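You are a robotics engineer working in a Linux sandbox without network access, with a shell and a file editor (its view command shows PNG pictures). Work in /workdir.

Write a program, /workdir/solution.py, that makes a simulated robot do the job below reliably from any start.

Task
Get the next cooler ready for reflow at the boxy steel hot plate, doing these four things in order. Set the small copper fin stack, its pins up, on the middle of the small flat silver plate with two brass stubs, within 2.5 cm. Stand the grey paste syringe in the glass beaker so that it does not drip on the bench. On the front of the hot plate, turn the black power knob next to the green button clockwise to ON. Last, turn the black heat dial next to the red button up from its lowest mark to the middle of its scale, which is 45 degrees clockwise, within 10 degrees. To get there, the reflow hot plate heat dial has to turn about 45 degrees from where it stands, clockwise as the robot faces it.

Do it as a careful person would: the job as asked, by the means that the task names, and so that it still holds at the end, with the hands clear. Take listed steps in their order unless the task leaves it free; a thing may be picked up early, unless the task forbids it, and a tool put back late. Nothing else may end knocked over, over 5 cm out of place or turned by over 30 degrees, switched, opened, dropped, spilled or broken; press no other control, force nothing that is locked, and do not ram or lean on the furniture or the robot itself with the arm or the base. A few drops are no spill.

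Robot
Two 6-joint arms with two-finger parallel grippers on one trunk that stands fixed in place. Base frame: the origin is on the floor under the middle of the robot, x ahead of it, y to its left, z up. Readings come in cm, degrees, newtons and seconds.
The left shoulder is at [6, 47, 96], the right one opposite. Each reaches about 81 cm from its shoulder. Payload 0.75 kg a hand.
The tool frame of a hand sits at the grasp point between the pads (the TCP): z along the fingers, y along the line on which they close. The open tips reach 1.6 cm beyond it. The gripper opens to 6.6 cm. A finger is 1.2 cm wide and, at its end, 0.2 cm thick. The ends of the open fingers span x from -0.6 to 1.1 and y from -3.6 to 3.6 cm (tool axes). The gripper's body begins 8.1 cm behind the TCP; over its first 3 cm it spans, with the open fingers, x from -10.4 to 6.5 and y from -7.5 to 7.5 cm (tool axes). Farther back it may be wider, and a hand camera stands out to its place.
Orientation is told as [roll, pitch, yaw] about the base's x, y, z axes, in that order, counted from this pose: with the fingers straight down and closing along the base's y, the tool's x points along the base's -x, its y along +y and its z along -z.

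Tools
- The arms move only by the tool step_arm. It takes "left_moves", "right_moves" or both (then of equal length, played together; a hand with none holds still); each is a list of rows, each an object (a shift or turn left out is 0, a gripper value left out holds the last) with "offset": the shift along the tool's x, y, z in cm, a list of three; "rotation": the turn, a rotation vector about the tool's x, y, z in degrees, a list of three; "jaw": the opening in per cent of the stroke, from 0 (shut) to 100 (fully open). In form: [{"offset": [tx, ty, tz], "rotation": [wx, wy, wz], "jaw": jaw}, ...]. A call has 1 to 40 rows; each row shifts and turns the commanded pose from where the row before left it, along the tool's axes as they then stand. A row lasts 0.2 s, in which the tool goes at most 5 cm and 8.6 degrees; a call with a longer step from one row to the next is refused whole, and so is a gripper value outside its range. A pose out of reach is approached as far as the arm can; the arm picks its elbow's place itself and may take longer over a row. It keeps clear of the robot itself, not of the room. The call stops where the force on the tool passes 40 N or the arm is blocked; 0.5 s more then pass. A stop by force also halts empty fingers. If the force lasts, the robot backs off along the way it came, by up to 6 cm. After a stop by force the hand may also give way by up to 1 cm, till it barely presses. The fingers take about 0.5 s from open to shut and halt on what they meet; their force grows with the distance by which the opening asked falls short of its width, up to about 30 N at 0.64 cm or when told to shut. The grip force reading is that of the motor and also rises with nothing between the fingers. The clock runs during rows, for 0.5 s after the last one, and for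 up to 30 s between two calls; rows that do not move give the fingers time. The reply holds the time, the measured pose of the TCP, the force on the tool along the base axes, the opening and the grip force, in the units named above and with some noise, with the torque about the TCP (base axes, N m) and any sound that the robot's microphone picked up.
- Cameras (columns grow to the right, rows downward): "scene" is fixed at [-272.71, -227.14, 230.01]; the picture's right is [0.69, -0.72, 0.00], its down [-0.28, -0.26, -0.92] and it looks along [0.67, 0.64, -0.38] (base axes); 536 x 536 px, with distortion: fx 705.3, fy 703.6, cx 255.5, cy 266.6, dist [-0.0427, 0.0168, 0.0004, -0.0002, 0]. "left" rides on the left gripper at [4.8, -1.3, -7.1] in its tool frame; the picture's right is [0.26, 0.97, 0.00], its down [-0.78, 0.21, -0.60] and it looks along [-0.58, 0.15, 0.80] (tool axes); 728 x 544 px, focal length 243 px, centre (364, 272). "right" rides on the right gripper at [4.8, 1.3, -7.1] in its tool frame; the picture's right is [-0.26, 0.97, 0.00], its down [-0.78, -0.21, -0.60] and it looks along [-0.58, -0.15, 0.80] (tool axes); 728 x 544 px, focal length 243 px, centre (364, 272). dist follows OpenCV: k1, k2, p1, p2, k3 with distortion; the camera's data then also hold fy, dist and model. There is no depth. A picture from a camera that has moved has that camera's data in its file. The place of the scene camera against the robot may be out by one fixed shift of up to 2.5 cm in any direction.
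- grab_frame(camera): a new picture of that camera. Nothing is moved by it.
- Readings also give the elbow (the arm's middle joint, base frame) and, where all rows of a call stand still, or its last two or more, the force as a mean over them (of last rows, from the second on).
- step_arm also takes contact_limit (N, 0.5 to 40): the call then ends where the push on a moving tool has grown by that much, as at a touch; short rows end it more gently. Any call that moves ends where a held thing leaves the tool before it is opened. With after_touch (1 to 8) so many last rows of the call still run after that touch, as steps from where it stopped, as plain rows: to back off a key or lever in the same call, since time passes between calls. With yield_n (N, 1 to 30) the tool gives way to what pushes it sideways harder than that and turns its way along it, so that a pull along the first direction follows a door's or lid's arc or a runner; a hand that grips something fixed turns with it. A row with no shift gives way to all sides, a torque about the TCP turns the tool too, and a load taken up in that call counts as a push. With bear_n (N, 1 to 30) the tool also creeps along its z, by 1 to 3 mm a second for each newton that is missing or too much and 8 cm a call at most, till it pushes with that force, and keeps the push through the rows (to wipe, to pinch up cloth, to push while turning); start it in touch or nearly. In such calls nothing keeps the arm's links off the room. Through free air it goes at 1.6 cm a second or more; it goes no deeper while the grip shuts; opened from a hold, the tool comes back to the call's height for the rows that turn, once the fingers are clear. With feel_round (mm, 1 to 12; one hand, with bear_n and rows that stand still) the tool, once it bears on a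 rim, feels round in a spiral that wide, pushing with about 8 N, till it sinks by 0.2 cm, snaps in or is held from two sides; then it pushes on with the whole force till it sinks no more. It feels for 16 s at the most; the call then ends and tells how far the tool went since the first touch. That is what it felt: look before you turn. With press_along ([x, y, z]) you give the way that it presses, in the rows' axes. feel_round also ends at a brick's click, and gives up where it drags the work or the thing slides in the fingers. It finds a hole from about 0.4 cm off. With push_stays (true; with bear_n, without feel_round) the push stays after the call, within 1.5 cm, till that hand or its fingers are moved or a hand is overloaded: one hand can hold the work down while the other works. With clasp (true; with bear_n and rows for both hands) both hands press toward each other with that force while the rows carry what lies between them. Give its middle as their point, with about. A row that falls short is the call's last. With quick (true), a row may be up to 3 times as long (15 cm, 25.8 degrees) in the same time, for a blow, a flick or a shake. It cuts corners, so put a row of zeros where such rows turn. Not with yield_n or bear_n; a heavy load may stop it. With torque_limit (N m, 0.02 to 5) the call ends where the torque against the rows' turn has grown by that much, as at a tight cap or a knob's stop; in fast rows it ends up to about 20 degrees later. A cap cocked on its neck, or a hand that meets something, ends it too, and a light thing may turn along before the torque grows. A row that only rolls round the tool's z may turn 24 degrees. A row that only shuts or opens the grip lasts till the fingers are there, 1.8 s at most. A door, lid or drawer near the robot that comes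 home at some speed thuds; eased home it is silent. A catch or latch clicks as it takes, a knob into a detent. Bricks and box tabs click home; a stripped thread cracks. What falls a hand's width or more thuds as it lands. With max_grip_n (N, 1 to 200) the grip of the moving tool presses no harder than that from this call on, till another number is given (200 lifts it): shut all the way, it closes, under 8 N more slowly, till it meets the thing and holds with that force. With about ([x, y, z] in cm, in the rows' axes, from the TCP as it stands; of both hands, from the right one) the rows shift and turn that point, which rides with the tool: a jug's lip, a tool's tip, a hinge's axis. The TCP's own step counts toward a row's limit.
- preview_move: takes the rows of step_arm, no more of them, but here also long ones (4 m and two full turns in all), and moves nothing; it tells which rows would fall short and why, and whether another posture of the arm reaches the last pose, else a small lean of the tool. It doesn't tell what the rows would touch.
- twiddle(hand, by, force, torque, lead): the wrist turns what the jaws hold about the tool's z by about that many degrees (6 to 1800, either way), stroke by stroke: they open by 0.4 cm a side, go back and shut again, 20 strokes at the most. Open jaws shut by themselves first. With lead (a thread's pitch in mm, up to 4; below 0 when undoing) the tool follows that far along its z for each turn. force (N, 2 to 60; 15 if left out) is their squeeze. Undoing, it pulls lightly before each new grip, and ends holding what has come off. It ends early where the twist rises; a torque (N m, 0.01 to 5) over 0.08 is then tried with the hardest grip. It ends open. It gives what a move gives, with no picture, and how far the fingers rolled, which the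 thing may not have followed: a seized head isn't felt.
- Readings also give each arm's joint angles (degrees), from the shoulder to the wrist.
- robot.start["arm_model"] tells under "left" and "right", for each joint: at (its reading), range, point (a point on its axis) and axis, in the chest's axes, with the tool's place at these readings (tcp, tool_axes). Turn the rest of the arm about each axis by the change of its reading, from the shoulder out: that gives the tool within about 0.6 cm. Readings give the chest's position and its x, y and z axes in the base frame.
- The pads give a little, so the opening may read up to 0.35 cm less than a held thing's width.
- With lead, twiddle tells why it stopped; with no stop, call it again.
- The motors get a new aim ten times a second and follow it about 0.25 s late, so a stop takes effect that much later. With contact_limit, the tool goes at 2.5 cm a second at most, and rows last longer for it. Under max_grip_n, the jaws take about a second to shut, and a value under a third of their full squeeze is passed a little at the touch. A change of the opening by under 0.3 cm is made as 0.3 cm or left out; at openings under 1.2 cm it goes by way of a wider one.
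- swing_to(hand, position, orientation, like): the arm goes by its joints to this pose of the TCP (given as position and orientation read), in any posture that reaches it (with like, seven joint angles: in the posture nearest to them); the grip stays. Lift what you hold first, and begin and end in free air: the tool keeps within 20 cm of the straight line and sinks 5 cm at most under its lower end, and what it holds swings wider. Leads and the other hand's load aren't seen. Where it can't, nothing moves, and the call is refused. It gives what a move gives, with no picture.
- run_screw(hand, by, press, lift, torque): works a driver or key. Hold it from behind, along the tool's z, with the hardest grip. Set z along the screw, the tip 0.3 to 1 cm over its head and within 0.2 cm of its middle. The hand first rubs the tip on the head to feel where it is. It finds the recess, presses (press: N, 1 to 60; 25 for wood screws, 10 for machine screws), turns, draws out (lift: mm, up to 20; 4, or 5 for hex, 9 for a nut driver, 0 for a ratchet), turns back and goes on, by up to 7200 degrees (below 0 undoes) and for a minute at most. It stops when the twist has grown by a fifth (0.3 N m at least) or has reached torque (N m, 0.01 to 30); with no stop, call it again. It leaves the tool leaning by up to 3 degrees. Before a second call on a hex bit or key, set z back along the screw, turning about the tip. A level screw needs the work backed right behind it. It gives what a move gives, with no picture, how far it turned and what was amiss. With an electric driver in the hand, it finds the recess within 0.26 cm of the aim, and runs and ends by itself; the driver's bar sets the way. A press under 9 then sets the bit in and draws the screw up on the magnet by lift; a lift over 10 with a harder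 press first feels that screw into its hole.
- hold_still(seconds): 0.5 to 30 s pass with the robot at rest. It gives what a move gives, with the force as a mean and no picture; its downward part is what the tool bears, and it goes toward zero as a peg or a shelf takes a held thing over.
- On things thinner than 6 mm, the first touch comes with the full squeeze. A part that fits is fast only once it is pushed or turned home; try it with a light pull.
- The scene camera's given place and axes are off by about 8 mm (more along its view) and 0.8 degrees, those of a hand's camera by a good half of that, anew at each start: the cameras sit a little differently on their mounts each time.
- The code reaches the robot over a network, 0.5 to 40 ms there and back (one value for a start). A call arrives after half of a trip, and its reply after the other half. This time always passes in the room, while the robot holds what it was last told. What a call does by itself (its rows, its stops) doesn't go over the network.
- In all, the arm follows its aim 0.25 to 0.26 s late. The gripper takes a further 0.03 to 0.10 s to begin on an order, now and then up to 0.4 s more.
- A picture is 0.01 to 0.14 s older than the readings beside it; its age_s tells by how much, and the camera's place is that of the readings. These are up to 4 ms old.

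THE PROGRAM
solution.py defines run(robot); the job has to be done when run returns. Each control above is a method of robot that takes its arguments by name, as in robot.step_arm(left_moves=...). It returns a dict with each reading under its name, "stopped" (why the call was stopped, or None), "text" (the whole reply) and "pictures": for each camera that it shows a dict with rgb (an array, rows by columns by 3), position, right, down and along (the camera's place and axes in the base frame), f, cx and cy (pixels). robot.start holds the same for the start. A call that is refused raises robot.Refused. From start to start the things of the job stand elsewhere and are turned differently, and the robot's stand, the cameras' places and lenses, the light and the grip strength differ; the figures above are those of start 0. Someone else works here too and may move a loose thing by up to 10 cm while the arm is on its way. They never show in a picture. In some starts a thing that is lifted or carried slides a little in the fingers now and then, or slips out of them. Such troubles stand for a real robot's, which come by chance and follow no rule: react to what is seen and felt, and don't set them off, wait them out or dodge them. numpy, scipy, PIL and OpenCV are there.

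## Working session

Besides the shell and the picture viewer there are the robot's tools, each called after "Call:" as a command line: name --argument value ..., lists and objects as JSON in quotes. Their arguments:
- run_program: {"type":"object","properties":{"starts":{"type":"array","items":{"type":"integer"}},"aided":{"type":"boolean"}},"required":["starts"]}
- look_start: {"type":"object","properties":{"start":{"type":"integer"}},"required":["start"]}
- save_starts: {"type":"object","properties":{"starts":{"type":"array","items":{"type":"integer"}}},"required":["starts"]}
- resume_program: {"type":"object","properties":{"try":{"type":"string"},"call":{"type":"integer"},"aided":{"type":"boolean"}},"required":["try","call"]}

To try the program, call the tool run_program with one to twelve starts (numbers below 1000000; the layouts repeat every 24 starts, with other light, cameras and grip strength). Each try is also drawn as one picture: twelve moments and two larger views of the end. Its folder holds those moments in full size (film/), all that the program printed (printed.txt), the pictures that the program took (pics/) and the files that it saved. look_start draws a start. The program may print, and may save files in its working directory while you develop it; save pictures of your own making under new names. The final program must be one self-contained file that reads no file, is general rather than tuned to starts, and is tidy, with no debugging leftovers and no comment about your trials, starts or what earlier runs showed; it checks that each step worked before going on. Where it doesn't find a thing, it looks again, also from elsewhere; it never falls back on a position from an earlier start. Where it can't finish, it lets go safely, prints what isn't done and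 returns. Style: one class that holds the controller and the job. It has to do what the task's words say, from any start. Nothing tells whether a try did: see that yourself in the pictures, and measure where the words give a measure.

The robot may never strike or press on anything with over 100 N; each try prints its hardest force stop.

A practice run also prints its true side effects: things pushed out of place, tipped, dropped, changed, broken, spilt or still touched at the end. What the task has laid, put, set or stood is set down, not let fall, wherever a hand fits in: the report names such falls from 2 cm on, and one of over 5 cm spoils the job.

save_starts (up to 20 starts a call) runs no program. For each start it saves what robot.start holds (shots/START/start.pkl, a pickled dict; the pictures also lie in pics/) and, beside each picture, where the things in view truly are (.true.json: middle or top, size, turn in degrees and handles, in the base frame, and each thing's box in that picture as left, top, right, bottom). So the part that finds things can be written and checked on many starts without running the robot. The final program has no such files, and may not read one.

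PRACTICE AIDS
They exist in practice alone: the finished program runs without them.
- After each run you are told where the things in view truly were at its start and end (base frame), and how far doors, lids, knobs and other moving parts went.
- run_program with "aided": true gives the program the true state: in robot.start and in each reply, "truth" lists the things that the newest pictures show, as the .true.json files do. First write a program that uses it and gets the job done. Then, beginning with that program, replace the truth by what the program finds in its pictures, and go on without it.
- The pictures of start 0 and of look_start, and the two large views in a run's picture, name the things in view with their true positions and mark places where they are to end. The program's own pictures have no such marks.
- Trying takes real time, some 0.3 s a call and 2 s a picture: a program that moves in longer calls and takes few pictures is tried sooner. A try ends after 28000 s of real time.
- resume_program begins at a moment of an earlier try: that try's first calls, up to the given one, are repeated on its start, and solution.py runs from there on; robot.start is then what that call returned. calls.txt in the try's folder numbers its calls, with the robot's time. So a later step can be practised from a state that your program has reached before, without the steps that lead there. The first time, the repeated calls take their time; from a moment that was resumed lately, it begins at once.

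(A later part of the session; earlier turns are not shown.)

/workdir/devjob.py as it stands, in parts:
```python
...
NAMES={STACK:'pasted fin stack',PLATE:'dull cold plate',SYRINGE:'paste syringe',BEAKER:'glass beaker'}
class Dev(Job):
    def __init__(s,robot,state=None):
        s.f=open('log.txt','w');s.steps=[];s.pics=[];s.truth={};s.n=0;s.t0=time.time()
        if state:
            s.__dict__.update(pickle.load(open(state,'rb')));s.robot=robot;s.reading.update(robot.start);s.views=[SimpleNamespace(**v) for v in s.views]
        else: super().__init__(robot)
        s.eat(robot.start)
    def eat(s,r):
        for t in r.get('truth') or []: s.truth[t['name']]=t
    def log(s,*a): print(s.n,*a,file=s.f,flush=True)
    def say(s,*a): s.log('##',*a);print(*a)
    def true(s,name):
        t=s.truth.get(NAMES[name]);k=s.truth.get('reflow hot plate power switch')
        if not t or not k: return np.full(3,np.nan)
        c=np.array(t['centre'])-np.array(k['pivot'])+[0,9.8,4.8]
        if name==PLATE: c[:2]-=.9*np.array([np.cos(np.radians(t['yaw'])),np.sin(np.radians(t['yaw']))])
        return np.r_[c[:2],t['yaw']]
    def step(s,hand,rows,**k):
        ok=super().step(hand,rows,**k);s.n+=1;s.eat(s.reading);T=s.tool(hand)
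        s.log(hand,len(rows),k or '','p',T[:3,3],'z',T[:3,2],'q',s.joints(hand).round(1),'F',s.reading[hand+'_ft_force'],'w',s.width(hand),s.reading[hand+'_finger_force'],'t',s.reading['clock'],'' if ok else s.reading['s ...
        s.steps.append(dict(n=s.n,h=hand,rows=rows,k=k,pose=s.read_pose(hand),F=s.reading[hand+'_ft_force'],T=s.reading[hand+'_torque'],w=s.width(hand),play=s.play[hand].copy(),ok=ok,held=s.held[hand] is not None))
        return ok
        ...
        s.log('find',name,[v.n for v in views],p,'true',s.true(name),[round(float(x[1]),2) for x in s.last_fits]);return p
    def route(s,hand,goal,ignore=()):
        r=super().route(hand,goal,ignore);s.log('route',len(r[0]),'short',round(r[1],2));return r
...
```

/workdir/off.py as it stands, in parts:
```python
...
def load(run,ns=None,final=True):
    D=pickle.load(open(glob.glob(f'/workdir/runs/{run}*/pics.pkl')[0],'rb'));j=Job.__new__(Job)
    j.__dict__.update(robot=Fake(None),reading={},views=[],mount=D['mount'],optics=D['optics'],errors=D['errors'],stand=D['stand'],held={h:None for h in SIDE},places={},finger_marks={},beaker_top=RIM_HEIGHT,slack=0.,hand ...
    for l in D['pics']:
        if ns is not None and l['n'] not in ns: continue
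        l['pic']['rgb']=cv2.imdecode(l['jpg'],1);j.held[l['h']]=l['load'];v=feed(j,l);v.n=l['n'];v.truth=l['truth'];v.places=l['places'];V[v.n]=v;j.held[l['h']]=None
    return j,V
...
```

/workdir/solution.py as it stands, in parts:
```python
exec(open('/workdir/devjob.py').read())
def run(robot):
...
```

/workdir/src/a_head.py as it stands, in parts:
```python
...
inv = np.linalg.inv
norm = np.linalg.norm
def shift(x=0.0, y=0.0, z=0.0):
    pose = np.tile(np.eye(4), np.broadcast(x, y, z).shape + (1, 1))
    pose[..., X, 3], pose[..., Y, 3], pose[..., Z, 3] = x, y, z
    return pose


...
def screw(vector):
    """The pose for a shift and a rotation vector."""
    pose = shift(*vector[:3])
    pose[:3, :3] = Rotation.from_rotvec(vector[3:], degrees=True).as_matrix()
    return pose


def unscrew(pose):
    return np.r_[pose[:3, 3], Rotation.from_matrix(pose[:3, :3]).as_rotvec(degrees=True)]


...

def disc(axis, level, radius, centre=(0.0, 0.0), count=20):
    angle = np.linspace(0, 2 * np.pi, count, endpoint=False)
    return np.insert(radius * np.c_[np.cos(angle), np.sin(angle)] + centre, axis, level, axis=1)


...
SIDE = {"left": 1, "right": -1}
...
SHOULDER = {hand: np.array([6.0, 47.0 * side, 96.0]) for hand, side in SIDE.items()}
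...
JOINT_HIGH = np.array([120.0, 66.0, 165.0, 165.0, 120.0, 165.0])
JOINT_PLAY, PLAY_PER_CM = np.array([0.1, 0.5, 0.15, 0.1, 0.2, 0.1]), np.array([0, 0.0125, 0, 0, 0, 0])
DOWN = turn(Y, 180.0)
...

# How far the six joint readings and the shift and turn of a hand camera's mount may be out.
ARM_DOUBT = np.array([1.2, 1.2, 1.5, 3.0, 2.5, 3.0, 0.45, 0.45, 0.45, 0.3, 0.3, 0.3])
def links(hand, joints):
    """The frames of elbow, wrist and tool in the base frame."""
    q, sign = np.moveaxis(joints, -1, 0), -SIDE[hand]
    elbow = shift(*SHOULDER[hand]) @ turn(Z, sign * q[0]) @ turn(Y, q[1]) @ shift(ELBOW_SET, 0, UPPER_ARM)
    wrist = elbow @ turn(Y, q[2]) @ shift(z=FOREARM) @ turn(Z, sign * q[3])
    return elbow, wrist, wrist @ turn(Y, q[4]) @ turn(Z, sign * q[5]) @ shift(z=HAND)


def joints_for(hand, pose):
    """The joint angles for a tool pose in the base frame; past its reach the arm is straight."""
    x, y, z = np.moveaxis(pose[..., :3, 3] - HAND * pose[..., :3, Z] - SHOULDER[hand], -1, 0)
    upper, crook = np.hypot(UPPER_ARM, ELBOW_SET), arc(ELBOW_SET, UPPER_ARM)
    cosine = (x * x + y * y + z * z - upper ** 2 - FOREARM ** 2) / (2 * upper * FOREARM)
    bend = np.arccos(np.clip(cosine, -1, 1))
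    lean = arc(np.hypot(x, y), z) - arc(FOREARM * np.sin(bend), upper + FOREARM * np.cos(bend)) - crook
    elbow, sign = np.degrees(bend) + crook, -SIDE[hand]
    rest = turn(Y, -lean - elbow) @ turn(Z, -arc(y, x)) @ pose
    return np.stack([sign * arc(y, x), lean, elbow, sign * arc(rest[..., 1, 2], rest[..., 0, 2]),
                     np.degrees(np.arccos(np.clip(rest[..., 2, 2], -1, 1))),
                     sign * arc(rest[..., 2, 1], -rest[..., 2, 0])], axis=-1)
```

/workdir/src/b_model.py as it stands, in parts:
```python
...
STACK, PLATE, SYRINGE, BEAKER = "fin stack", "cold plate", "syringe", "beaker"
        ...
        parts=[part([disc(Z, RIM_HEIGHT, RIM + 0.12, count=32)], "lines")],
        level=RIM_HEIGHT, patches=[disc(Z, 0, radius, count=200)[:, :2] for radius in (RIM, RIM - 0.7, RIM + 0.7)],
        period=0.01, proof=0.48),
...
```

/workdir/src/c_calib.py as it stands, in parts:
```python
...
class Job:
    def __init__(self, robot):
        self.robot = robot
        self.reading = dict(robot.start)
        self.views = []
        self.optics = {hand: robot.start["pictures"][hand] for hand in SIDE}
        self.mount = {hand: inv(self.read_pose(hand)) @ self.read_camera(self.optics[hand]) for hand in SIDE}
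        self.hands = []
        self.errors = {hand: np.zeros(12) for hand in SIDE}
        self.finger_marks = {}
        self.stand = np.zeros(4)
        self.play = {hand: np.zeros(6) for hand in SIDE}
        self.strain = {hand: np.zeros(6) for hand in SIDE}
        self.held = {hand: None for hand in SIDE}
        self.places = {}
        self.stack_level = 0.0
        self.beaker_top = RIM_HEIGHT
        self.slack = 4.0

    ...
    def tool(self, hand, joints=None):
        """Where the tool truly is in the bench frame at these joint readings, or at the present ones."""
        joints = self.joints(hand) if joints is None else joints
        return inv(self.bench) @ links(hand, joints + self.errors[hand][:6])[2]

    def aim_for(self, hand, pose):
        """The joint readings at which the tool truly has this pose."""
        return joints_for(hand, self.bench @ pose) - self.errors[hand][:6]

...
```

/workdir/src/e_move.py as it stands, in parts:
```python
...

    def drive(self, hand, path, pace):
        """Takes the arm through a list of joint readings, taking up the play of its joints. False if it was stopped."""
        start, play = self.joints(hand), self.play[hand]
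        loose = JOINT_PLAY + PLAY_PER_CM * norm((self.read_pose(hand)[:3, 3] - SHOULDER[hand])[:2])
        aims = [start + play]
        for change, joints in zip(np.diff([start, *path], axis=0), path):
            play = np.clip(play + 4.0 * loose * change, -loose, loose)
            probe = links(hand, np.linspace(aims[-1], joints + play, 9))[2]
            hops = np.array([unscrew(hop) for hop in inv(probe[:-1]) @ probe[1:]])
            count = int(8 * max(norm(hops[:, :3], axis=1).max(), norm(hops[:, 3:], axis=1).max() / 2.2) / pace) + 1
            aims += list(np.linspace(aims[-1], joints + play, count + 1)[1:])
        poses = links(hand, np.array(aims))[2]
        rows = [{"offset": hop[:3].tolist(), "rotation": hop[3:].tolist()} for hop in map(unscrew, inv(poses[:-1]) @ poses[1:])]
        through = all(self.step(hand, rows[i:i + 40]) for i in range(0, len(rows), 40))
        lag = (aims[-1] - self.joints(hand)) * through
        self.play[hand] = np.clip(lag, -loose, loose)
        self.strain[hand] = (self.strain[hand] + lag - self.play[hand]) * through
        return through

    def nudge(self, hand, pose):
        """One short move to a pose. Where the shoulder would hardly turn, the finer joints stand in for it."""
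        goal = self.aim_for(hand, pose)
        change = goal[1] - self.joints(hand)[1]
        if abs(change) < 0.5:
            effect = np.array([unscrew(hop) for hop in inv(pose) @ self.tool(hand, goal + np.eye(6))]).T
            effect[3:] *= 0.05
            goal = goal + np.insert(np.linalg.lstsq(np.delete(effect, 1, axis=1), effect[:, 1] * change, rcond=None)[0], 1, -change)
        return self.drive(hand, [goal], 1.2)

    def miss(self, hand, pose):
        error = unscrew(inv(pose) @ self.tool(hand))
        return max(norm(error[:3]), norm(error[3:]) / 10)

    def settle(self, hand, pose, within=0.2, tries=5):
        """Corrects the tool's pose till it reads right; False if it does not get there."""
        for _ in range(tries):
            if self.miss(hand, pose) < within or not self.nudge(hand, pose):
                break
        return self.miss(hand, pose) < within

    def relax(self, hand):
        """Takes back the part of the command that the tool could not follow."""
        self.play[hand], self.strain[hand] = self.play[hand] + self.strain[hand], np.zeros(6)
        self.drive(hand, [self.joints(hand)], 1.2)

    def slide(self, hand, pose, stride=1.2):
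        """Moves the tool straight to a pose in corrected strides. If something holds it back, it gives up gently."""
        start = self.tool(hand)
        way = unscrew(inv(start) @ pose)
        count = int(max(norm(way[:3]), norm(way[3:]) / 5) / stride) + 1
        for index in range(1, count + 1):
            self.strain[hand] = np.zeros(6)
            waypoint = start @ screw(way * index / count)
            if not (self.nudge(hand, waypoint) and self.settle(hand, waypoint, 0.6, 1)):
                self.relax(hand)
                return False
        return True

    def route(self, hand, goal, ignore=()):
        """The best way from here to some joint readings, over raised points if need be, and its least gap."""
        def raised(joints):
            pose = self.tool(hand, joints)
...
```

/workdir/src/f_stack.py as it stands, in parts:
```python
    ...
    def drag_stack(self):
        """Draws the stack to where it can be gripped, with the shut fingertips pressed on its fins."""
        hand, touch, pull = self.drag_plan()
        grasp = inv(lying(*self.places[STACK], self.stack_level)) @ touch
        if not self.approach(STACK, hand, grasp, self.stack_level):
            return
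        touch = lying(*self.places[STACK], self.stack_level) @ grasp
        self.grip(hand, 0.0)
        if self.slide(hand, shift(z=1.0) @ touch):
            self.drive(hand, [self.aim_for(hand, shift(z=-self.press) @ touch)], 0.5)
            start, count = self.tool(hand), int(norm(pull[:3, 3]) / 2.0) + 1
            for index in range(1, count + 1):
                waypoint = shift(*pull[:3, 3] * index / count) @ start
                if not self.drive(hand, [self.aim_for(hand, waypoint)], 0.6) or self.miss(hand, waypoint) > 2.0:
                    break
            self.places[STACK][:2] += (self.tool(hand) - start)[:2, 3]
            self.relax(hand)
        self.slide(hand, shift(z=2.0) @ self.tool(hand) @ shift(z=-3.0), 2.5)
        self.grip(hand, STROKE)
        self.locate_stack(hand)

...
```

```bash
cd /workdir; python3 - <<'E'
s=open('/workdir/src/e_move.py').read()
a=s.index('    def drive(');b=s.index('    def nudge(')
s=s[:a]+'''    def wind(self, hand):
        """How far the shoulder's command is ahead of its reading, by the torque that shows in the force."""
        wrist = links(hand, self.joints(hand))[1][:3, 3] - SHOULDER[hand]
        axis = np.cross([0.0, 0.0, 1.0], wrist) / norm(wrist[:2])
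        return -SHOULDER_GIVE * np.cross(wrist, self.reading[f"{hand}_ft_force"]) @ axis - SAG * radius(hand, self.joints(hand))

    def drive(self, hand, path, pace, press=0.0):
        """Takes the arm through a list of joint readings, bearing down with some force; False if it was stopped.

        Friction holds the shoulder until its command leads by enough, so that lead is added to the rows.
        """
        def leads(joints):
            return SHOULDER_LEAD + (LEAD_PER_CM + SHOULDER_GIVE * press) * radius(hand, joints)

        start, shoulder = self.joints(hand), np.eye(6)[1]
        lead = min(self.wind(hand), leads(start)[1]) if press else np.clip(self.wind(hand), *leads(start))
        aims = [start + lead * shoulder]
        for change, joints in zip(np.diff([start, *path], axis=0)[:, 1], path):
            up, down = leads(joints)
            lead = np.clip(lead + 4.0 * change * (down - up), up, down)
            probe = links(hand, np.linspace(aims[-1], joints + lead * shoulder, 9))[2]
            hops = np.array([unscrew(hop) for hop in inv(probe[:-1]) @ probe[1:]])
            count = int(8 * max(norm(hops[:, :3], axis=1).max(), norm(hops[:, 3:], axis=1).max() / 2.2) / pace) + 1
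            aims += list(np.linspace(aims[-1], joints + lead * shoulder, count + 1)[1:])
        poses = links(hand, np.array(aims))[2]
        rows = [{"offset": hop[:3].tolist(), "rotation": hop[3:].tolist()} for hop in map(unscrew, inv(poses[:-1]) @ poses[1:])]
        through = all(self.step(hand, rows[i:i + 40]) for i in range(0, len(rows), 40))
        self.strain[hand] = (self.strain[hand] + path[-1] - self.joints(hand)) * through
        return through

'''+s[b:]
a=s.index('    def relax(');b=s.index('    def route(')
s=s[:a]+'''    def relax(self, hand):
        """Takes back the part of the command that the tool could not follow."""
        hop = unscrew(inv(self.tool(hand, self.joints(hand) + self.strain[hand])) @ self.tool(hand))
        count = int(max(norm(hop[:3]), norm(hop[3:]) / 2) / 1.5) + 1
        self.step(hand, [{"offset": (hop[:3] / count).tolist(), "rotation": (hop[3:] / count).tolist()}] * count)
        self.strain[hand] = np.zeros(6)

    def slide(self, hand, pose, stride=1.2):
        """Moves the tool straight to a pose in corrected strides. If something holds it back, it gives up gently."""
        start = self.tool(hand)
        way = unscrew(inv(start) @ pose)
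        count = int(max(norm(way[:3]), norm(way[3:]) / 5) / stride) + 1
        for index in range(1, count + 1):
            self.strain[hand] = np.zeros(6)
            waypoint = start @ screw(way * index / count)
            if not (self.nudge(hand, waypoint) and self.settle(hand, waypoint, 0.55, 2)):
                self.relax(hand)
                return False
        return True

'''+s[b:]
open('/workdir/src/e_move.py','w').write(s)
s=open('/workdir/src/a_head.py').read()
a=s.index('JOINT_PLAY');b=s.index('DOWN =')
s=s[:a]+s[b:]
s=s.replace('''# How far the six joint''','''# The shoulder gives so many degrees per N cm, and sags so many per cm of the arm's radius. To rise or to sink,
# its command has to lead by a fixed part and by a part that grows with the radius.
SHOULDER_GIVE, SAG = 0.0037, 0.022
SHOULDER_LEAD, LEAD_PER_CM = np.array([-0.2, 0.35]), np.array([-0.045, -0.013])

# How far the six joint''')
s=s.replace('''def joints_for(hand, pose):''','''def radius(hand, joints):
    return norm((links(hand, joints)[2][:3, 3] - SHOULDER[hand])[:2])


def joints_for(hand, pose):''')
s=s.replace("def disc(axis, level, radius, centre=(0.0, 0.0), count=20):","def disc(axis, level, size, centre=(0.0, 0.0), count=20):").replace("np.insert(radius * np.c_","np.insert(size * np.c_")
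open('/workdir/src/a_head.py','w').write(s)
s=open('/workdir/src/b_model.py').read()
s=s.replace("disc(Z, 0, radius, count=200)[:, :2] for radius in","disc(Z, 0, size, count=200)[:, :2] for size in")
open('/workdir/src/b_model.py','w').write(s)
s=open('/workdir/src/c_calib.py').read()
s=s.replace("        self.play = {hand: np.zeros(6) for hand in SIDE}\n","")
open('/workdir/src/c_calib.py','w').write(s)
s=open('/workdir/devjob.py').read()
s=s.replace("play=s.play[hand].copy(),","")
s=s.replace("'S',s.true(STACK),","'wind %.1f'%(s.wind(hand)+SAG*radius(hand,s.joints(hand))),'S',s.true(s.watch),")
s=s.replace("class Dev(Job):\n","class Dev(Job):\n    watch=STACK\n    def drive(s,hand,path,pace,**k):\n        ok=super().drive(hand,path,pace,**k);s.log('   off',(s.tool(hand)-s.tool(hand,path[-1]))[:3,3],'dq',(s.joints(hand)-path[-1]).round(1));return ok\n")
open('/workdir/devjob.py','w').write(s)
s=open('/workdir/src/f_stack.py').read()
a=s.index("        if self.slide(hand, shift(z=1.0) @ touch):");b=s.index("        self.slide(hand, shift(z=2.0) @ self.tool(hand) @ shift(z=-3.0), 2.5)")
s=s[:a]+'''        if self.slide(hand, shift(z=0.6) @ touch):
            self.drive(hand, [self.aim_for(hand, touch)], 0.6, press=7.0)
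            start, count = self.tool(hand), int(norm(pull[:3, 3]) / 2.0) + 1
            for index in range(1, count + 1):
                waypoint = shift(*pull[:3, 3] * index / count) @ start
                if not self.drive(hand, [self.aim_for(hand, waypoint)], 0.6, press=7.0) or self.miss(hand, waypoint) > 1.8:
                    break
            self.places[STACK][:2] += (self.tool(hand) - start)[:2, 3]
        self.drive(hand, [self.aim_for(hand, shift(z=2.0) @ self.tool(hand))], 1.2)
'''+s[b:].replace("        self.slide(hand, shift(z=2.0) @ self.tool(hand) @ shift(z=-3.0), 2.5)","        self.slide(hand, self.tool(hand) @ shift(z=-4.0), 2.5)")
open('/workdir/src/f_stack.py','w').write(s)
E
grep -n "play" src/*.py off.py | head; sed -i 's/,play={h:np.zeros(6) for h in SIDE}/,strain={h:np.zeros(6) for h in SIDE},stack_level=0./' off.py
```

```text
off.py:20:    j.__dict__.update(robot=Fake(None),reading={},views=[],mount=D['mount'],optics=D['optics'],errors=D['errors'],stand=D['stand'],held={h:None for h in SIDE},places={},finger_marks={},beaker_top=RIM_HEIGHT,slack=0.,hands=list(SIDE),play={h:np.zeros(6) for h in SIDE});V={}
```

Call:
run_program --starts '[0,1]' --aided true

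```text
start 0: the program ran to its end; ended at 207 s after 141 calls; force stops 0; side effects: none; picture: runs/011_start0/film.png
truly, at the start (base frame, cm): pasted fin stack middle [64.3, -15.5, 86.1], turned -70.0 degrees; dull cold plate middle [60.7, 8.8, 85.7], turned 129.0 degrees; paste syringe middle [50.8, -8.1, 85.9], turned -162.0 degrees; glass beaker middle [45.6, -28.1, 89.7], turned 90.0 degrees; force stand middle [-138.1, -27.8, 97.5], turned -90.0 degrees; reflow hot plate power switch middle [66.8, -5.2, 89.8], turned to 0.0 degrees (shut 0.0, open 90.0); reflow hot plate heat dial middle [66.8, -25.8, 91.0], turned to 0.0 degrees (shut 0.0, open 90.0)
truly, at the end (base frame, cm): pasted fin stack middle [61.2, 8.0, 87.5], turned -50.0 degrees; dull cold plate middle [60.7, 8.8, 85.7], turned 129.0 degrees; paste syringe middle [50.8, -8.1, 85.9], turned -162.0 degrees; glass beaker middle [45.6, -28.1, 89.7], turned 90.0 degrees; force stand middle [-138.1, -27.8, 97.5], turned -90.0 degrees; reflow hot plate power switch middle [66.8, -5.2, 89.8], turned to 0.0 degrees (shut 0.0, open 90.0); reflow hot plate heat dial middle [66.8, -25.8, 91.0], turned to 0.0 degrees (shut 0.0, open 90.0); reflow hot plate start button middle [67.3, -12.8, 89.8], slid to -0.0 (shut 0.0, open 0.4); reflow hot plate stop button middle [67.3, -18.4, 89.8], slid to -0.0 (shut 0.0, open 0.4); new filter cartridge middle [55.0, 42.0, 87.0], turned -87.0 degrees; fume extractor filter door middle [73.2, 39.5, 100.6], turned to 0.0 degrees (shut 0.0, open 110.0); fume extractor fan middle [88.0, 40.0, 108.3], turned to 0.0 degrees (shut 0.0, open 360.0); contact thermometer middle [60.9, -38.6, 86.2], turned 70.0 degrees
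truly, parts that move: reflow hot plate power switch turns from 0 (shut) to 90 (open) degrees: 0 at the start, 0 to 0 on the way, 0 at the end; reflow hot plate heat dial turns from 0 (shut) to 90 (open) degrees: 0 at the start, 0 to 0 on the way, 0 at the end; reflow hot plate start button slides from 0 (shut) to 4 (open) mm: -0 at the start, -0 to -0 on the way, -0 at the end; reflow hot plate stop button slides from 0 (shut) to 4 (open) mm: -0 at the start, -0 to -0 on the way, -0 at the end; fume extractor filter door turns from 0 (shut) to 110 (open) degrees: 0 at the start, 0 to 0 on the way, 0 at the end; soldering bench solder drawer slides from 0 (shut) to 384 (open) mm: 0 at the start, 0 to 0 on the way, 0 at the end; fume extractor fan turns from 0 (shut) to 360 (open) degrees: 0 at the start, 0 to 0 on the way, 0 at the end
fin stack [ -3.74  -0.39 109.73] [ -3.6  -0.5 -70. ]
cold plate [ -6.63  23.15 129.47] [ -6.63  23.1  129.  ]
syringe [-17.07   6.91 197.66] [ -17.1    6.9 -162. ]
beaker [-22.38 -12.92  -7.31] [-22.3 -13.1  90. ]
state state.pkl at call 46
drag
70 [-15.3   -0.34 109.4 ] 0.0 [-15.1  -0.4 -71. ] [ -6.63  23.1  129.  ]
carry right [-23.  14.   0.]
107 [-22.79  14.06  90.11] 0.0 [-22.8  14.1 -90. ] [ -6.63  23.1  129.  ]
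carry left [-6.63 23.15  1.4 ]
141 [ -6.6   23.07 129.76] 1.4 [ -6.7  23.  -50. ] [ -6.63  23.1  129.  ]
state state2.pkl at call 141
real 205 s, cpu 42, calls 141

start 1: the program ran to its end; ended at 202 s after 112 calls; force stops 0; side effects: none; picture: runs/011_start1/film.png
truly, at the start (base frame, cm): pasted fin stack middle [58.9, -9.0, 86.1], turned -33.0 degrees; dull cold plate middle [49.2, 14.0, 85.7], turned 54.0 degrees; paste syringe middle [45.2, -16.8, 85.9], turned 10.0 degrees; glass beaker middle [45.0, -23.9, 89.7], turned 90.0 degrees; force stand middle [-138.1, -17.8, 97.5], turned -90.0 degrees; reflow hot plate power switch middle [66.8, 4.8, 89.8], turned to 0.0 degrees (shut 0.0, open 90.0); reflow hot plate heat dial middle [66.8, -15.8, 91.0], turned to 0.0 degrees (shut 0.0, open 90.0); contact thermometer middle [52.5, -36.3, 86.2], turned 70.0 degrees
truly, at the end (base frame, cm): pasted fin stack middle [48.7, 13.0, 87.5], turned -127.0 degrees; dull cold plate middle [49.2, 14.0, 85.7], turned 54.0 degrees; paste syringe middle [45.2, -16.8, 85.9], turned 10.0 degrees; glass beaker middle [45.0, -23.9, 89.7], turned 90.0 degrees; force stand middle [-138.1, -17.8, 97.5], turned -90.0 degrees; reflow hot plate power switch middle [66.8, 4.8, 89.8], turned to 0.0 degrees (shut 0.0, open 90.0); reflow hot plate heat dial middle [66.8, -15.8, 91.0], turned to 0.0 degrees (shut 0.0, open 90.0); reflow hot plate start button middle [67.3, -2.8, 89.8], slid to -0.0 (shut 0.0, open 0.4); reflow hot plate stop button middle [67.3, -8.4, 89.8], slid to -0.0 (shut 0.0, open 0.4); new filter cartridge middle [55.0, 52.0, 87.0], turned -87.0 degrees; contact thermometer middle [52.5, -36.3, 86.2], turned 70.0 degrees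; fume extractor filter door middle [73.2, 49.5, 100.6], turned to 0.0 degrees (shut 0.0, open 110.0)
truly, parts that move: reflow hot plate power switch turns from 0 (shut) to 90 (open) degrees: 0 at the start, 0 to 0 on the way, 0 at the end; reflow hot plate heat dial turns from 0 (shut) to 90 (open) degrees: 0 at the start, 0 to 0 on the way, 0 at the end; reflow hot plate start button slides from 0 (shut) to 4 (open) mm: -0 at the start, -0 to -0 on the way, -0 at the end; reflow hot plate stop button slides from 0 (shut) to 4 (open) mm: -0 at the start, -0 to -0 on the way, -0 at the end; fume extractor filter door turns from 0 (shut) to 110 (open) degrees: 0 at the start, 0 to 0 on the way, 0 at the end; fume extractor power switch turns from 0 (shut) to 90 (open) degrees: 0 at the start, 0 to 0 on the way, 0 at the end; soldering bench solder drawer slides from 0 (shut) to 384 (open) mm: 0 at the start, 0 to 0 on the way, 0 at the end
fin stack [ -9.02  -3.97 147.01] [ -9.  -4. -33.]
cold plate [-19.25  18.25  53.79] [-19.23  18.27  54.  ]
syringe [-22.74 -11.66   9.33] [-22.7 -11.8  10. ]
beaker [-23.04 -18.55  -2.63] [-22.9 -18.9  90. ]
state state.pkl at call 46
drag
71 [-17.18   4.13 148.3 ] 0.0 [-17.1   4.  -31. ] [-19.23  18.27  54.  ]
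carry left [-19.25  18.25   1.4 ]
112 [-19.25  18.04  53.67] 1.4 [ -19.2   18.  -127. ] [-19.23  18.27  54.  ]
state state2.pkl at call 112
real 201 s, cpu 43, calls 112
```

```bash
cd /workdir; cat > lg.sh <<'E'
#!/bin/bash
# lg.sh run from to : compact log
awk -v a=$2 -v b=$3 '$1>=a && $1<=b' /workdir/runs/$1*/log.txt | grep -v ' route ' | sed -E 's/ z \[[^]]*\]//; s/ F \[[^]]*\]//; s/ t [0-9.]+//; s/ +/ /g; s/\[ /[/g' | awk '{ if ($2=="off") {$1=""; printf " %s", $0} else printf "\n%s", $0 }' | sed -E 's/ dq \[[^ ]* ([^ ]*) [^]]*\]/ d1 \1/; s/ q \[[^ ]* ([^ ]*) ([^ ]*) [^]]*\]/ q \1 \2/' | cut -c1-${4:-170}; echo
E
chmod +x lg.sh; ./lg.sh 011_start0 47 141
```

```text
47 left 15 p [-39.07 62.46 32.19] q -22.3 91.4 w 6.59 0.1 wind -0.9 S [-3.6 -0.5 -70. ]  off [0.47 -0.15 -0.23] d1 0.1
48 right 21 p [-8.88 -0.41 8.01] q 35.9 72. w 6.59 0.0 wind 0.9 S [-3.6 -0.5 -70. ]  off [-0.46 -0.27 -0.34] d1 -0.2
49 right 1 p [-8.83 -0.32 7.99] q 36. 71.8 w 6.59 0.1 wind 1.0 S [-3.6 -0.5 -70. ]
50 snap right
50 find fin stack [50] [-3.85 -0.44 109.86] true [-3.6 -0.5 -70. ] [0.22, 0.22, 0.0, 0.14, 0.09, 0.88]
51 right 2 p [-8.61 -0.09 7.96] q 36.1 71.6 w 0.0 23.3 wind 0.8 S [-3.6 -0.5 -70. ]
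52 right 1 p [-8.09 -0.07 7.07] q 37.7 70.4 w 0.0 22.9 wind 0.9 S [-3.6 -0.5 -70. ]  off [-0.33 0.04 -0.22] d1 -0.1
53 right 2 p [-6.86 -0.2 6.61] q 39.5 68.2 w 0.0 24.0 wind 0.9 S [-3.6 -0.5 -70. ]  off [0.06 -0.07 -0.01] d1 -0.1
54 right 1 p [-6.05 -0.18 5.89] q 41.5 66.2 w 0.0 23.4 wind 1.2 S [-3.6 -0.5 -70. ]  off [0.02 -0.02 -0.08] d1 -0.
55 right 1 p [-5.11 -0.1 5.3 ] q 43.7 63.2 w 0.0 23.8 wind 0.7 S [-3.6 -0.5 -70. ]  off [0.11 0.08 0. ] d1 0.3
56 right 2 p [-4.43 -0.25 4.27] q 45.6 61.7 w 0.0 23.6 wind 0.9 S [-3.6 -0.5 -70. ]  off [-0.06 -0.06 -0.36] d1 0.3
57 right 4 p [-4.18 -0.19 3.87] q 46.3 61.4 w 0.0 23.7 wind 2.4 S [-3.5 -0.4 -70. ]  off [0.19 -0. -0.16] d1 0.5
58 right 6 p [-5.43 -0.39 3.91] q 43.7 66.2 w 0.0 23.3 wind -0.5 S [-4.5 -0.6 -70. ]  off [0.46 -0.2 0.04] d1 0.5
59 right 4 p [-7.57 -0.25 3.91] q 40.2 73. w 0.0 23.6 wind -0.1 S [-6.5 -0.5 -69. ]  off [0.04 -0.06 0.04] d1 -0.2
60 right 3 p [-9.2 -0.18 3.92] q 38. 76.8 w 0.0 23.6 wind -0.2 S [-8.1 -0.4 -71. ]  off [0.12 0.01 0.05] d1 0.2
61 right 4 p [-11.04 -0.21 3.94] q 35.4 81.8 w 0.0 23.3 wind 0.2 S [-9.9 -0.4 -71. ]  off [-0.01 -0.02 0.07] d1 -0.1
62 right 3 p [-12.77 -0.16 3.95] q 33.2 85.7 w 0.0 23.5 wind 0.1 S [-11.7 -0.4 -71. ]  off [-0.03 0.03 0.08] d1 -0.
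63 right 3 p [-14.43 -0.17 3.94] q 31.2 89.4 w 0.0 23.3 wind -0.0 S [-13.3 -0.4 -71. ]  off [0.04 0.02 0.07] d1 0.1
64 right 3 p [-16.17 -0.19 3.96] q 28.8 93.5 w 0.0 23.4 wind 0.1 S [-15. -0.4 -71. ]  off [0. 0. 0.09] d1 -0.2
65 right 3 p [-16.74 -0.11 5.47] q 26.7 93.6 w 0.0 23.0 wind -1.4 S [-15.1 -0.4 -71. ]  off [-0.57 0.08 -0.5 ] d1 -0.2
66 right 2 p [-17.78 -0.03 7.26] q 23.8 94.7 w 0.0 23.5 wind -1.6 S [-15.1 -0.4 -71. ]  off [0.34 0.11 0.34] d1 0.1
67 right 2 p [-19.44 -0.13 8.39] q 20.7 97.2 w 0.0 23.4 wind -1.5 S [-15.1 -0.4 -71. ]  off [0.06 0.02 0.02] d1 -0.1
68 right 2 p [-19.57 -0.08 8.38] q 20.6 97.3 w 6.59 0.0 wind -0.1 S [-15.1 -0.4 -71. ]
69 right 1 p [-19.56 -0.08 8.39] q 20.7 97.3 w 6.59 0.0 wind -0.2 S [-15.1 -0.4 -71. ]
70 snap right
70 find fin stack [70] [-15.3 -0.34 109.4 ] true [-15.1 -0.4 -71. ] [0.35, 0.26, 0.51, 0.08, 0.24, 0.9]
70 ## 70 [-15.3 -0.34 109.4 ] 0.0 [-15.1 -0.4 -71. ] [-6.63 23.1 129. ]
70 ## carry right [-23. 14. 0.]
71 right 22 p [-14.84 -2. 10.34] q 42.9 44.9 w 6.59 0.0 wind -0.3 S [-15.1 -0.4 -71. ]  off [-0.17 0.13 2.17] d1 -1.8
72 right 1 p [-14.84 -2. 10.3 ] q 42.9 45. w 6.59 0.0 wind -0.0 S [-15.1 -0.4 -71. ]
73 snap right
73 find fin stack [73] [-15.19 -0.44 109.23] true [-15.1 -0.4 -71. ] [1.0, 0.11, 0.12, 0.1, 0.04, 1.0]
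74 right 1 p [-14.89 -1.92 8.99] q 42.9 47.5 w 6.59 0.1 wind -0.4 S [-15.1 -0.4 -71. ]  off [-0.03 -0.05 -0.17] d1 -0.
75 right 2 p [-14.8 -1.84 8.23] q 43.3 48.3 w 6.59 0.0 wind 0.8 S [-15.1 -0.4 -71. ]  off [0.08 -0.11 0.21] d1 -0.4
76 right 2 p [-14.86 -1.65 6.89] q 44.2 49.2 w 6.59 0.0 wind 1.1 S [-15.1 -0.4 -71. ]  off [0.04 -0.06 0.02] d1 -0.
77 right 1 p [-14.97 -1.5 5.67] q 44.8 50.3 w 6.59 0.1 wind 0.9 S [-15.1 -0.4 -71. ]  off [-0.05 -0.04 -0.06] d1 -0.
78 right 1 p [-14.87 -1.32 4.67] q 45.5 51.1 w 6.59 0.0 wind 0.9 S [-15.1 -0.4 -71. ]  off [0.07 0.01 0.08] d1 -0.1
79 right 2 p [-14.99 -1.19 3.39] q 46.5 51.7 w 6.59 0.0 wind 0.8 S [-15.1 -0.4 -71. ]  off [-0.03 0.01 -0.05] d1 0.2
80 right 1 p [-14.91 -1.09 2.39] q 47.3 52. w 6.59 0.0 wind 1.2 S [-15.1 -0.4 -71. ]  off [0.07 -0.03 0.09] d1 0.2
81 right 2 p [-14.89 -1.07 2.34] q 47.3 52.1 w 4.94 29.8 wind 1.5 S [-15. -0.4 -71. ]
82 right 3 p [-15.22 -1.15 2.58] q 47.2 51.9 w 4.94 29.6 wind -2.1 S [-15.4 -0.5 -70. ]  off [-0.34 -0.08 -0.93] d1 0.4
83 right 1 p [-14.95 -0.95 3.78] q 46.8 50.4 w 4.94 29.8 wind -1.7 S [-15.1 -0.3 -70. ]  off [-0.07 0.12 0.28] d1 -0.4
84 right 1 p [-14.97 -1.01 4.3 ] q 46.9 49.2 w 4.94 30.0 wind -2.0 S [-15.1 -0.3 -70. ]  off [-0.08 0.06 -0.38] d1 0.1
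85 right 2 p [-14.86 -1.02 5.9 ] q 46.3 47.1 w 4.94 29.9 wind -2.1 S [-15. -0.3 -70. ]  off [0.03 0.05 0.06] d1 0.3
86 right 1 p [-14.84 -1. 5.98] q 46.3 47.1 w 4.94 30.7 wind -2.0 S [-15. -0.3 -70. ]
87 snap right
88 right 13 p [-22.66 13.37 5.4 ] q 50.3 40.5 w 4.94 30.3 wind 0.1 S [-22.6 14.1 -90. ]  off [0.34 0.03 0.6 ] d1 0.4
89 right 1 p [-22.69 13.3 4.33] q 50.2 42.8 w 4.94 30.2 wind 0.1 S [-22.6 14. -90. ]  off [0.14 -0.06 0.08] d1 -0.1
90 right 2 p [-22.96 13.46 3.45] q 50.4 44.2 w 4.94 30.2 wind 0.6 S [-22.9 14.2 -90. ]  off [0.04 0.12 0.35] d1 0.2
91 right 1 p [-23.16 13.46 2.93] q 50.2 45.4 w 4.94 29.9 wind 0.4 S [-23.1 14.2 -89. ]  off [-0.16 0.11 -0.17] d1 -0.1
92 right 1 p [-23.09 13.31 2.82] q 50.2 45.6 w 4.94 30.0 wind 0.1 S [-23. 14. -89.]  off [-0.09 -0.04 -0.28] d1 0.
93 right 1 p [-23.07 13.28 2.81] q 50.2 45.7 w 4.94 29.8 wind 0.0 S [-23. 14. -89.]  off [-0.07 -0.07 -0.29] d1 -0.
94 right 1 p [-23.02 13.31 3.23] q 50.3 44.7 w 4.94 29.1 wind 0.1 S [-22.9 14. -89. ]  off [-0.02 -0.03 0.13] d1 0.1
95 right 1 p [-22.91 13.4 3.05] q 50.4 45. w 4.94 29.8 wind 0.4 S [-22.8 14.1 -90. ]  off [0.11 0.07 0.49] d1 0.
96 right 2 p [-22.87 13.37 2.34] q 50.3 46.5 w 4.94 29.9 wind 2.1 S [-22.8 14.1 -90. ]  off [0.13 0.03 0.44] d1 -0.6
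97 right 1 p [-22.87 13.37 2.34] q 50.3 46.5 w 4.94 30.3 wind 1.9 S [-22.8 14.1 -90. ]
98 snap right
99 right 1 p [-22.83 13.42 2.33] q 50.3 46.6 w 4.94 30.1 wind 1.8 S [-22.8 14.1 -90. ]
100 right 2 p [-22.8 13.39 2.25] q 50.3 46.7 w 6.59 0.1 wind 0.0 S [-22.8 14.1 -90. ]
101 right 3 p [-23.02 12.97 2.56] q 49.8 47. w 6.59 0.2 wind -1.7 S [-22.8 14.1 -90. ]  off [-0.2 -0.09 -1.16] d1 0.8
102 right 1 p [-22.93 12.96 3.29] q 49.2 46.8 w 6.59 0.0 wind -1.6 S [-22.8 14.1 -90. ]  off [-0.12 -0.1 -0.42] d1 0.2
103 right 2 p [-22.78 12.78 5.3 ] q 47.8 45.6 w 6.59 0.1 wind -1.6 S [-22.8 14.1 -90. ]  off [0.05 0.05 0.12] d1 0.
104 right 2 p [-22.77 12.57 7.1 ] q 45.9 45.8 w 6.59 0.1 wind -1.8 S [-22.8 14.1 -90. ]  off [0.08 0.17 0.46] d1 -0.7
105 right 1 p [-22.9 11.83 7.96] q 45.9 44. w 6.59 0.2 wind -1.3 S [-22.8 14.1 -90. ]  off [-0.05 -0.24 -0.15] d1 -0.
106 right 1 p [-22.9 11.82 8.02] q 46. 43.8 w 6.59 0.0 wind -1.5 S [-22.8 14.1 -90. ]
107 snap right
107 find fin stack [107] [-22.79 14.06 90.11] true [-22.8 14.1 -90. ] [0.83, 0.08, 0.09, 0.06, 0.04, 0.83]
107 ## 107 [-22.79 14.06 90.11] 0.0 [-22.8 14.1 -90. ] [-6.63 23.1 129. ]
107 ## carry left [-6.63 23.15 1.4 ]
108 right 21 p [-39.57 -31.89 32.19] q -22.3 90.9 w 6.59 0.1 wind -0.8 S [-22.8 14.1 -90. ]  off [0.27 0.26 0.03] d1 0.1
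109 left 19 p [-22.67 18.54 7.09] q 35.2 70.9 w 6.59 0.1 wind 1.0 S [-22.8 14.1 -90. ]  off [0.12 0.51 -0.38] d1 0.
110 left 1 p [-22.63 18.47 7.15] q 35.3 70.5 w 6.59 0.0 wind 0.9 S [-22.8 14.1 -90. ]
111 snap left
111 find fin stack [111] [-22.73 14.16 89.74] true [-22.8 14.1 -90. ] [0.11, 0.13, 0.14, 0.09, 0.49, 0.74]
112 left 1 p [-22.67 17.9 6.17] q 36.9 69.6 w 6.59 0.0 wind 1.1 S [-22.8 14.1 -90. ]  off [-0.02 0.15 -0.04] d1 0.
113 left 2 p [-22.8 16.97 5.27] q 38.2 69.3 w 6.59 0.0 wind 0.9 S [-22.8 14.1 -90. ]  off [-0.13 -0.04 -0.01] d1 -0.2
114 left 1 p [-22.58 16.07 4.43] q 40.4 66.9 w 6.59 0.0 wind 0.9 S [-22.8 14.1 -90. ]  off [0.11 -0.2 0.08] d1 0.4
115 left 1 p [-22.7 15.59 3.5 ] q 41.5 66.7 w 6.59 0.0 wind 1.0 S [-22.8 14.1 -90. ]  off [0.01 0.06 0.08] d1 -0.1
116 left 2 p [-22.78 14.84 2.34] q 43.5 65.3 w 6.59 0.1 wind 0.9 S [-22.8 14.1 -90. ]  off [-0.05 0.05 -0.15] d1 0.2
117 left 2 p [-22.61 14.6 2.47] q 43.5 65.3 w 4.94 29.7 wind 0.8 S [-22.7 14. -90. ]
118 left 4 p [-22.82 14.82 3. ] q 42.9 65.2 w 4.94 29.7 wind -2.0 S [-22.9 14.2 -90. ]  off [-0.21 0.23 -0.64] d1 0.2
119 left 1 p [-22.55 14.53 3.75] q 42.8 64. w 4.94 30.3 wind -1.8 S [-22.6 13.9 -90. ]  off [0.06 -0.07 0.11] d1 -0.
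120 left 1 p [-22.64 14.53 4.67] q 42.1 63.6 w 4.94 29.5 wind -2.0 S [-22.7 13.9 -90. ]  off [-0.03 -0.07 -0.13] d1 0.2
121 left 2 p [-22.77 14.67 5.96] q 40.8 63.5 w 4.94 30.2 wind -2.3 S [-22.8 14. -90. ]  off [-0.16 0.07 -0.01] d1 -0.4
122 left 1 p [-22.75 14.66 6.09] q 40.7 63.4 w 4.94 30.3 wind -1.8 S [-22.8 14. -90. ]
123 snap left
124 left 17 p [-3.23 31.25 7.95] q 48.1 45.9 w 4.94 30.4 wind 0.8 S [-3.1 30.8 -51. ]  off [-0.21 -0.37 0.06] d1 0.
125 left 1 p [-3.15 31.26 7.97] q 48.2 45.7 w 4.94 29.9 wind 0.7 S [-3. 30.8 -50. ]
126 snap left
126 find cold plate [126] [-6.46 23.24 129.61] true [-6.63 23.1 129. ] [0.08, 0.74, 0.04, 0.06, 0.1, 0.74]
127 left 6 p [-6.62 24.03 6.3 ] q 49.8 45.7 w 4.94 29.4 wind 0.8 S [-6.4 23.5 -50. ]  off [0.23 0.32 -0.09] d1 0.5
128 left 1 p [-6.5 23.9 5.71] q 49.9 46.9 w 4.94 30.0 wind 0.7 S [-6.3 23.4 -50. ]  off [0.24 0.03 0.21] d1 0.1
129 left 1 p [-6.9 23.58 4.68] q 49.8 48.9 w 4.94 30.3 wind 0.7 S [-6.7 23.1 -50. ]  off [-0.04 -0.13 -0.01] d1 -0.
130 left 1 p [-6.95 23.53 4.36] q 50. 49.2 w 4.94 29.5 wind 0.9 S [-6.7 23.1 -50. ]  off [-0.07 -0.12 0.27] d1 0.2
131 left 1 p [-6.92 23.53 3.77] q 50.1 50.4 w 4.94 29.8 wind 1.6 S [-6.7 23. -50. ]  off [-0.06 -0.18 0.28] d1 -0.5
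132 left 1 p [-6.88 23.52 3.76] q 50.1 50.5 w 4.94 30.4 wind 1.6 S [-6.7 23. -50. ]
133 snap left
134 left 1 p [-6.82 23.48 3.75] q 50. 50.9 w 4.94 29.7 wind 1.3 S [-6.6 23. -50. ]
135 left 2 p [-6.91 23.64 3.39] q 50. 51.4 w 6.59 0.0 wind 0.5 S [-6.6 23. -50. ]
136 left 4 p [-7.65 24.29 4.95] q 46.4 55.2 w 6.59 0.1 wind -1.3 S [-6.7 23. -50. ]  off [-0.01 -0.23 -0.08] d1 0.3
137 left 3 p [-8.3 25.33 7.22] q 42.1 59. w 6.59 0.1 wind -1.9 S [-6.7 23. -50. ]  off [0.07 -0.06 0.55] d1 -0.3
138 left 1 p [-8.57 25.44 6.63] q 41.9 60.3 w 6.59 0.1 wind -1.5 S [-6.7 23. -50. ]  off [-0.2 0.04 -0.04] d1 -0.2
139 left 2 p [-9.01 26.22 8.53] q 38.7 62.6 w 6.59 0.0 wind -1.6 S [-6.7 23. -50. ]  off [0.08 -0.06 0.22] d1 -0.3
140 left 1 p [-9.03 26.25 8.52] q 38.6 62.8 w 6.59 0.0 wind -1.6 S [-6.7 23. -50. ]
141 snap left
141 find fin stack [141] [-6.6 23.07 129.76] true [-6.7 23. -50. ] [0.1, 0.08, 0.04, 0.08, 0.06, 0.87]
141 ## 141 [-6.6 23.07 129.76] 1.4 [-6.7 23. -50. ] [-6.63 23.1 129. ]
141 ## state state2.pkl at call 141
141 ## real 205 s, cpu 42, calls 141
```

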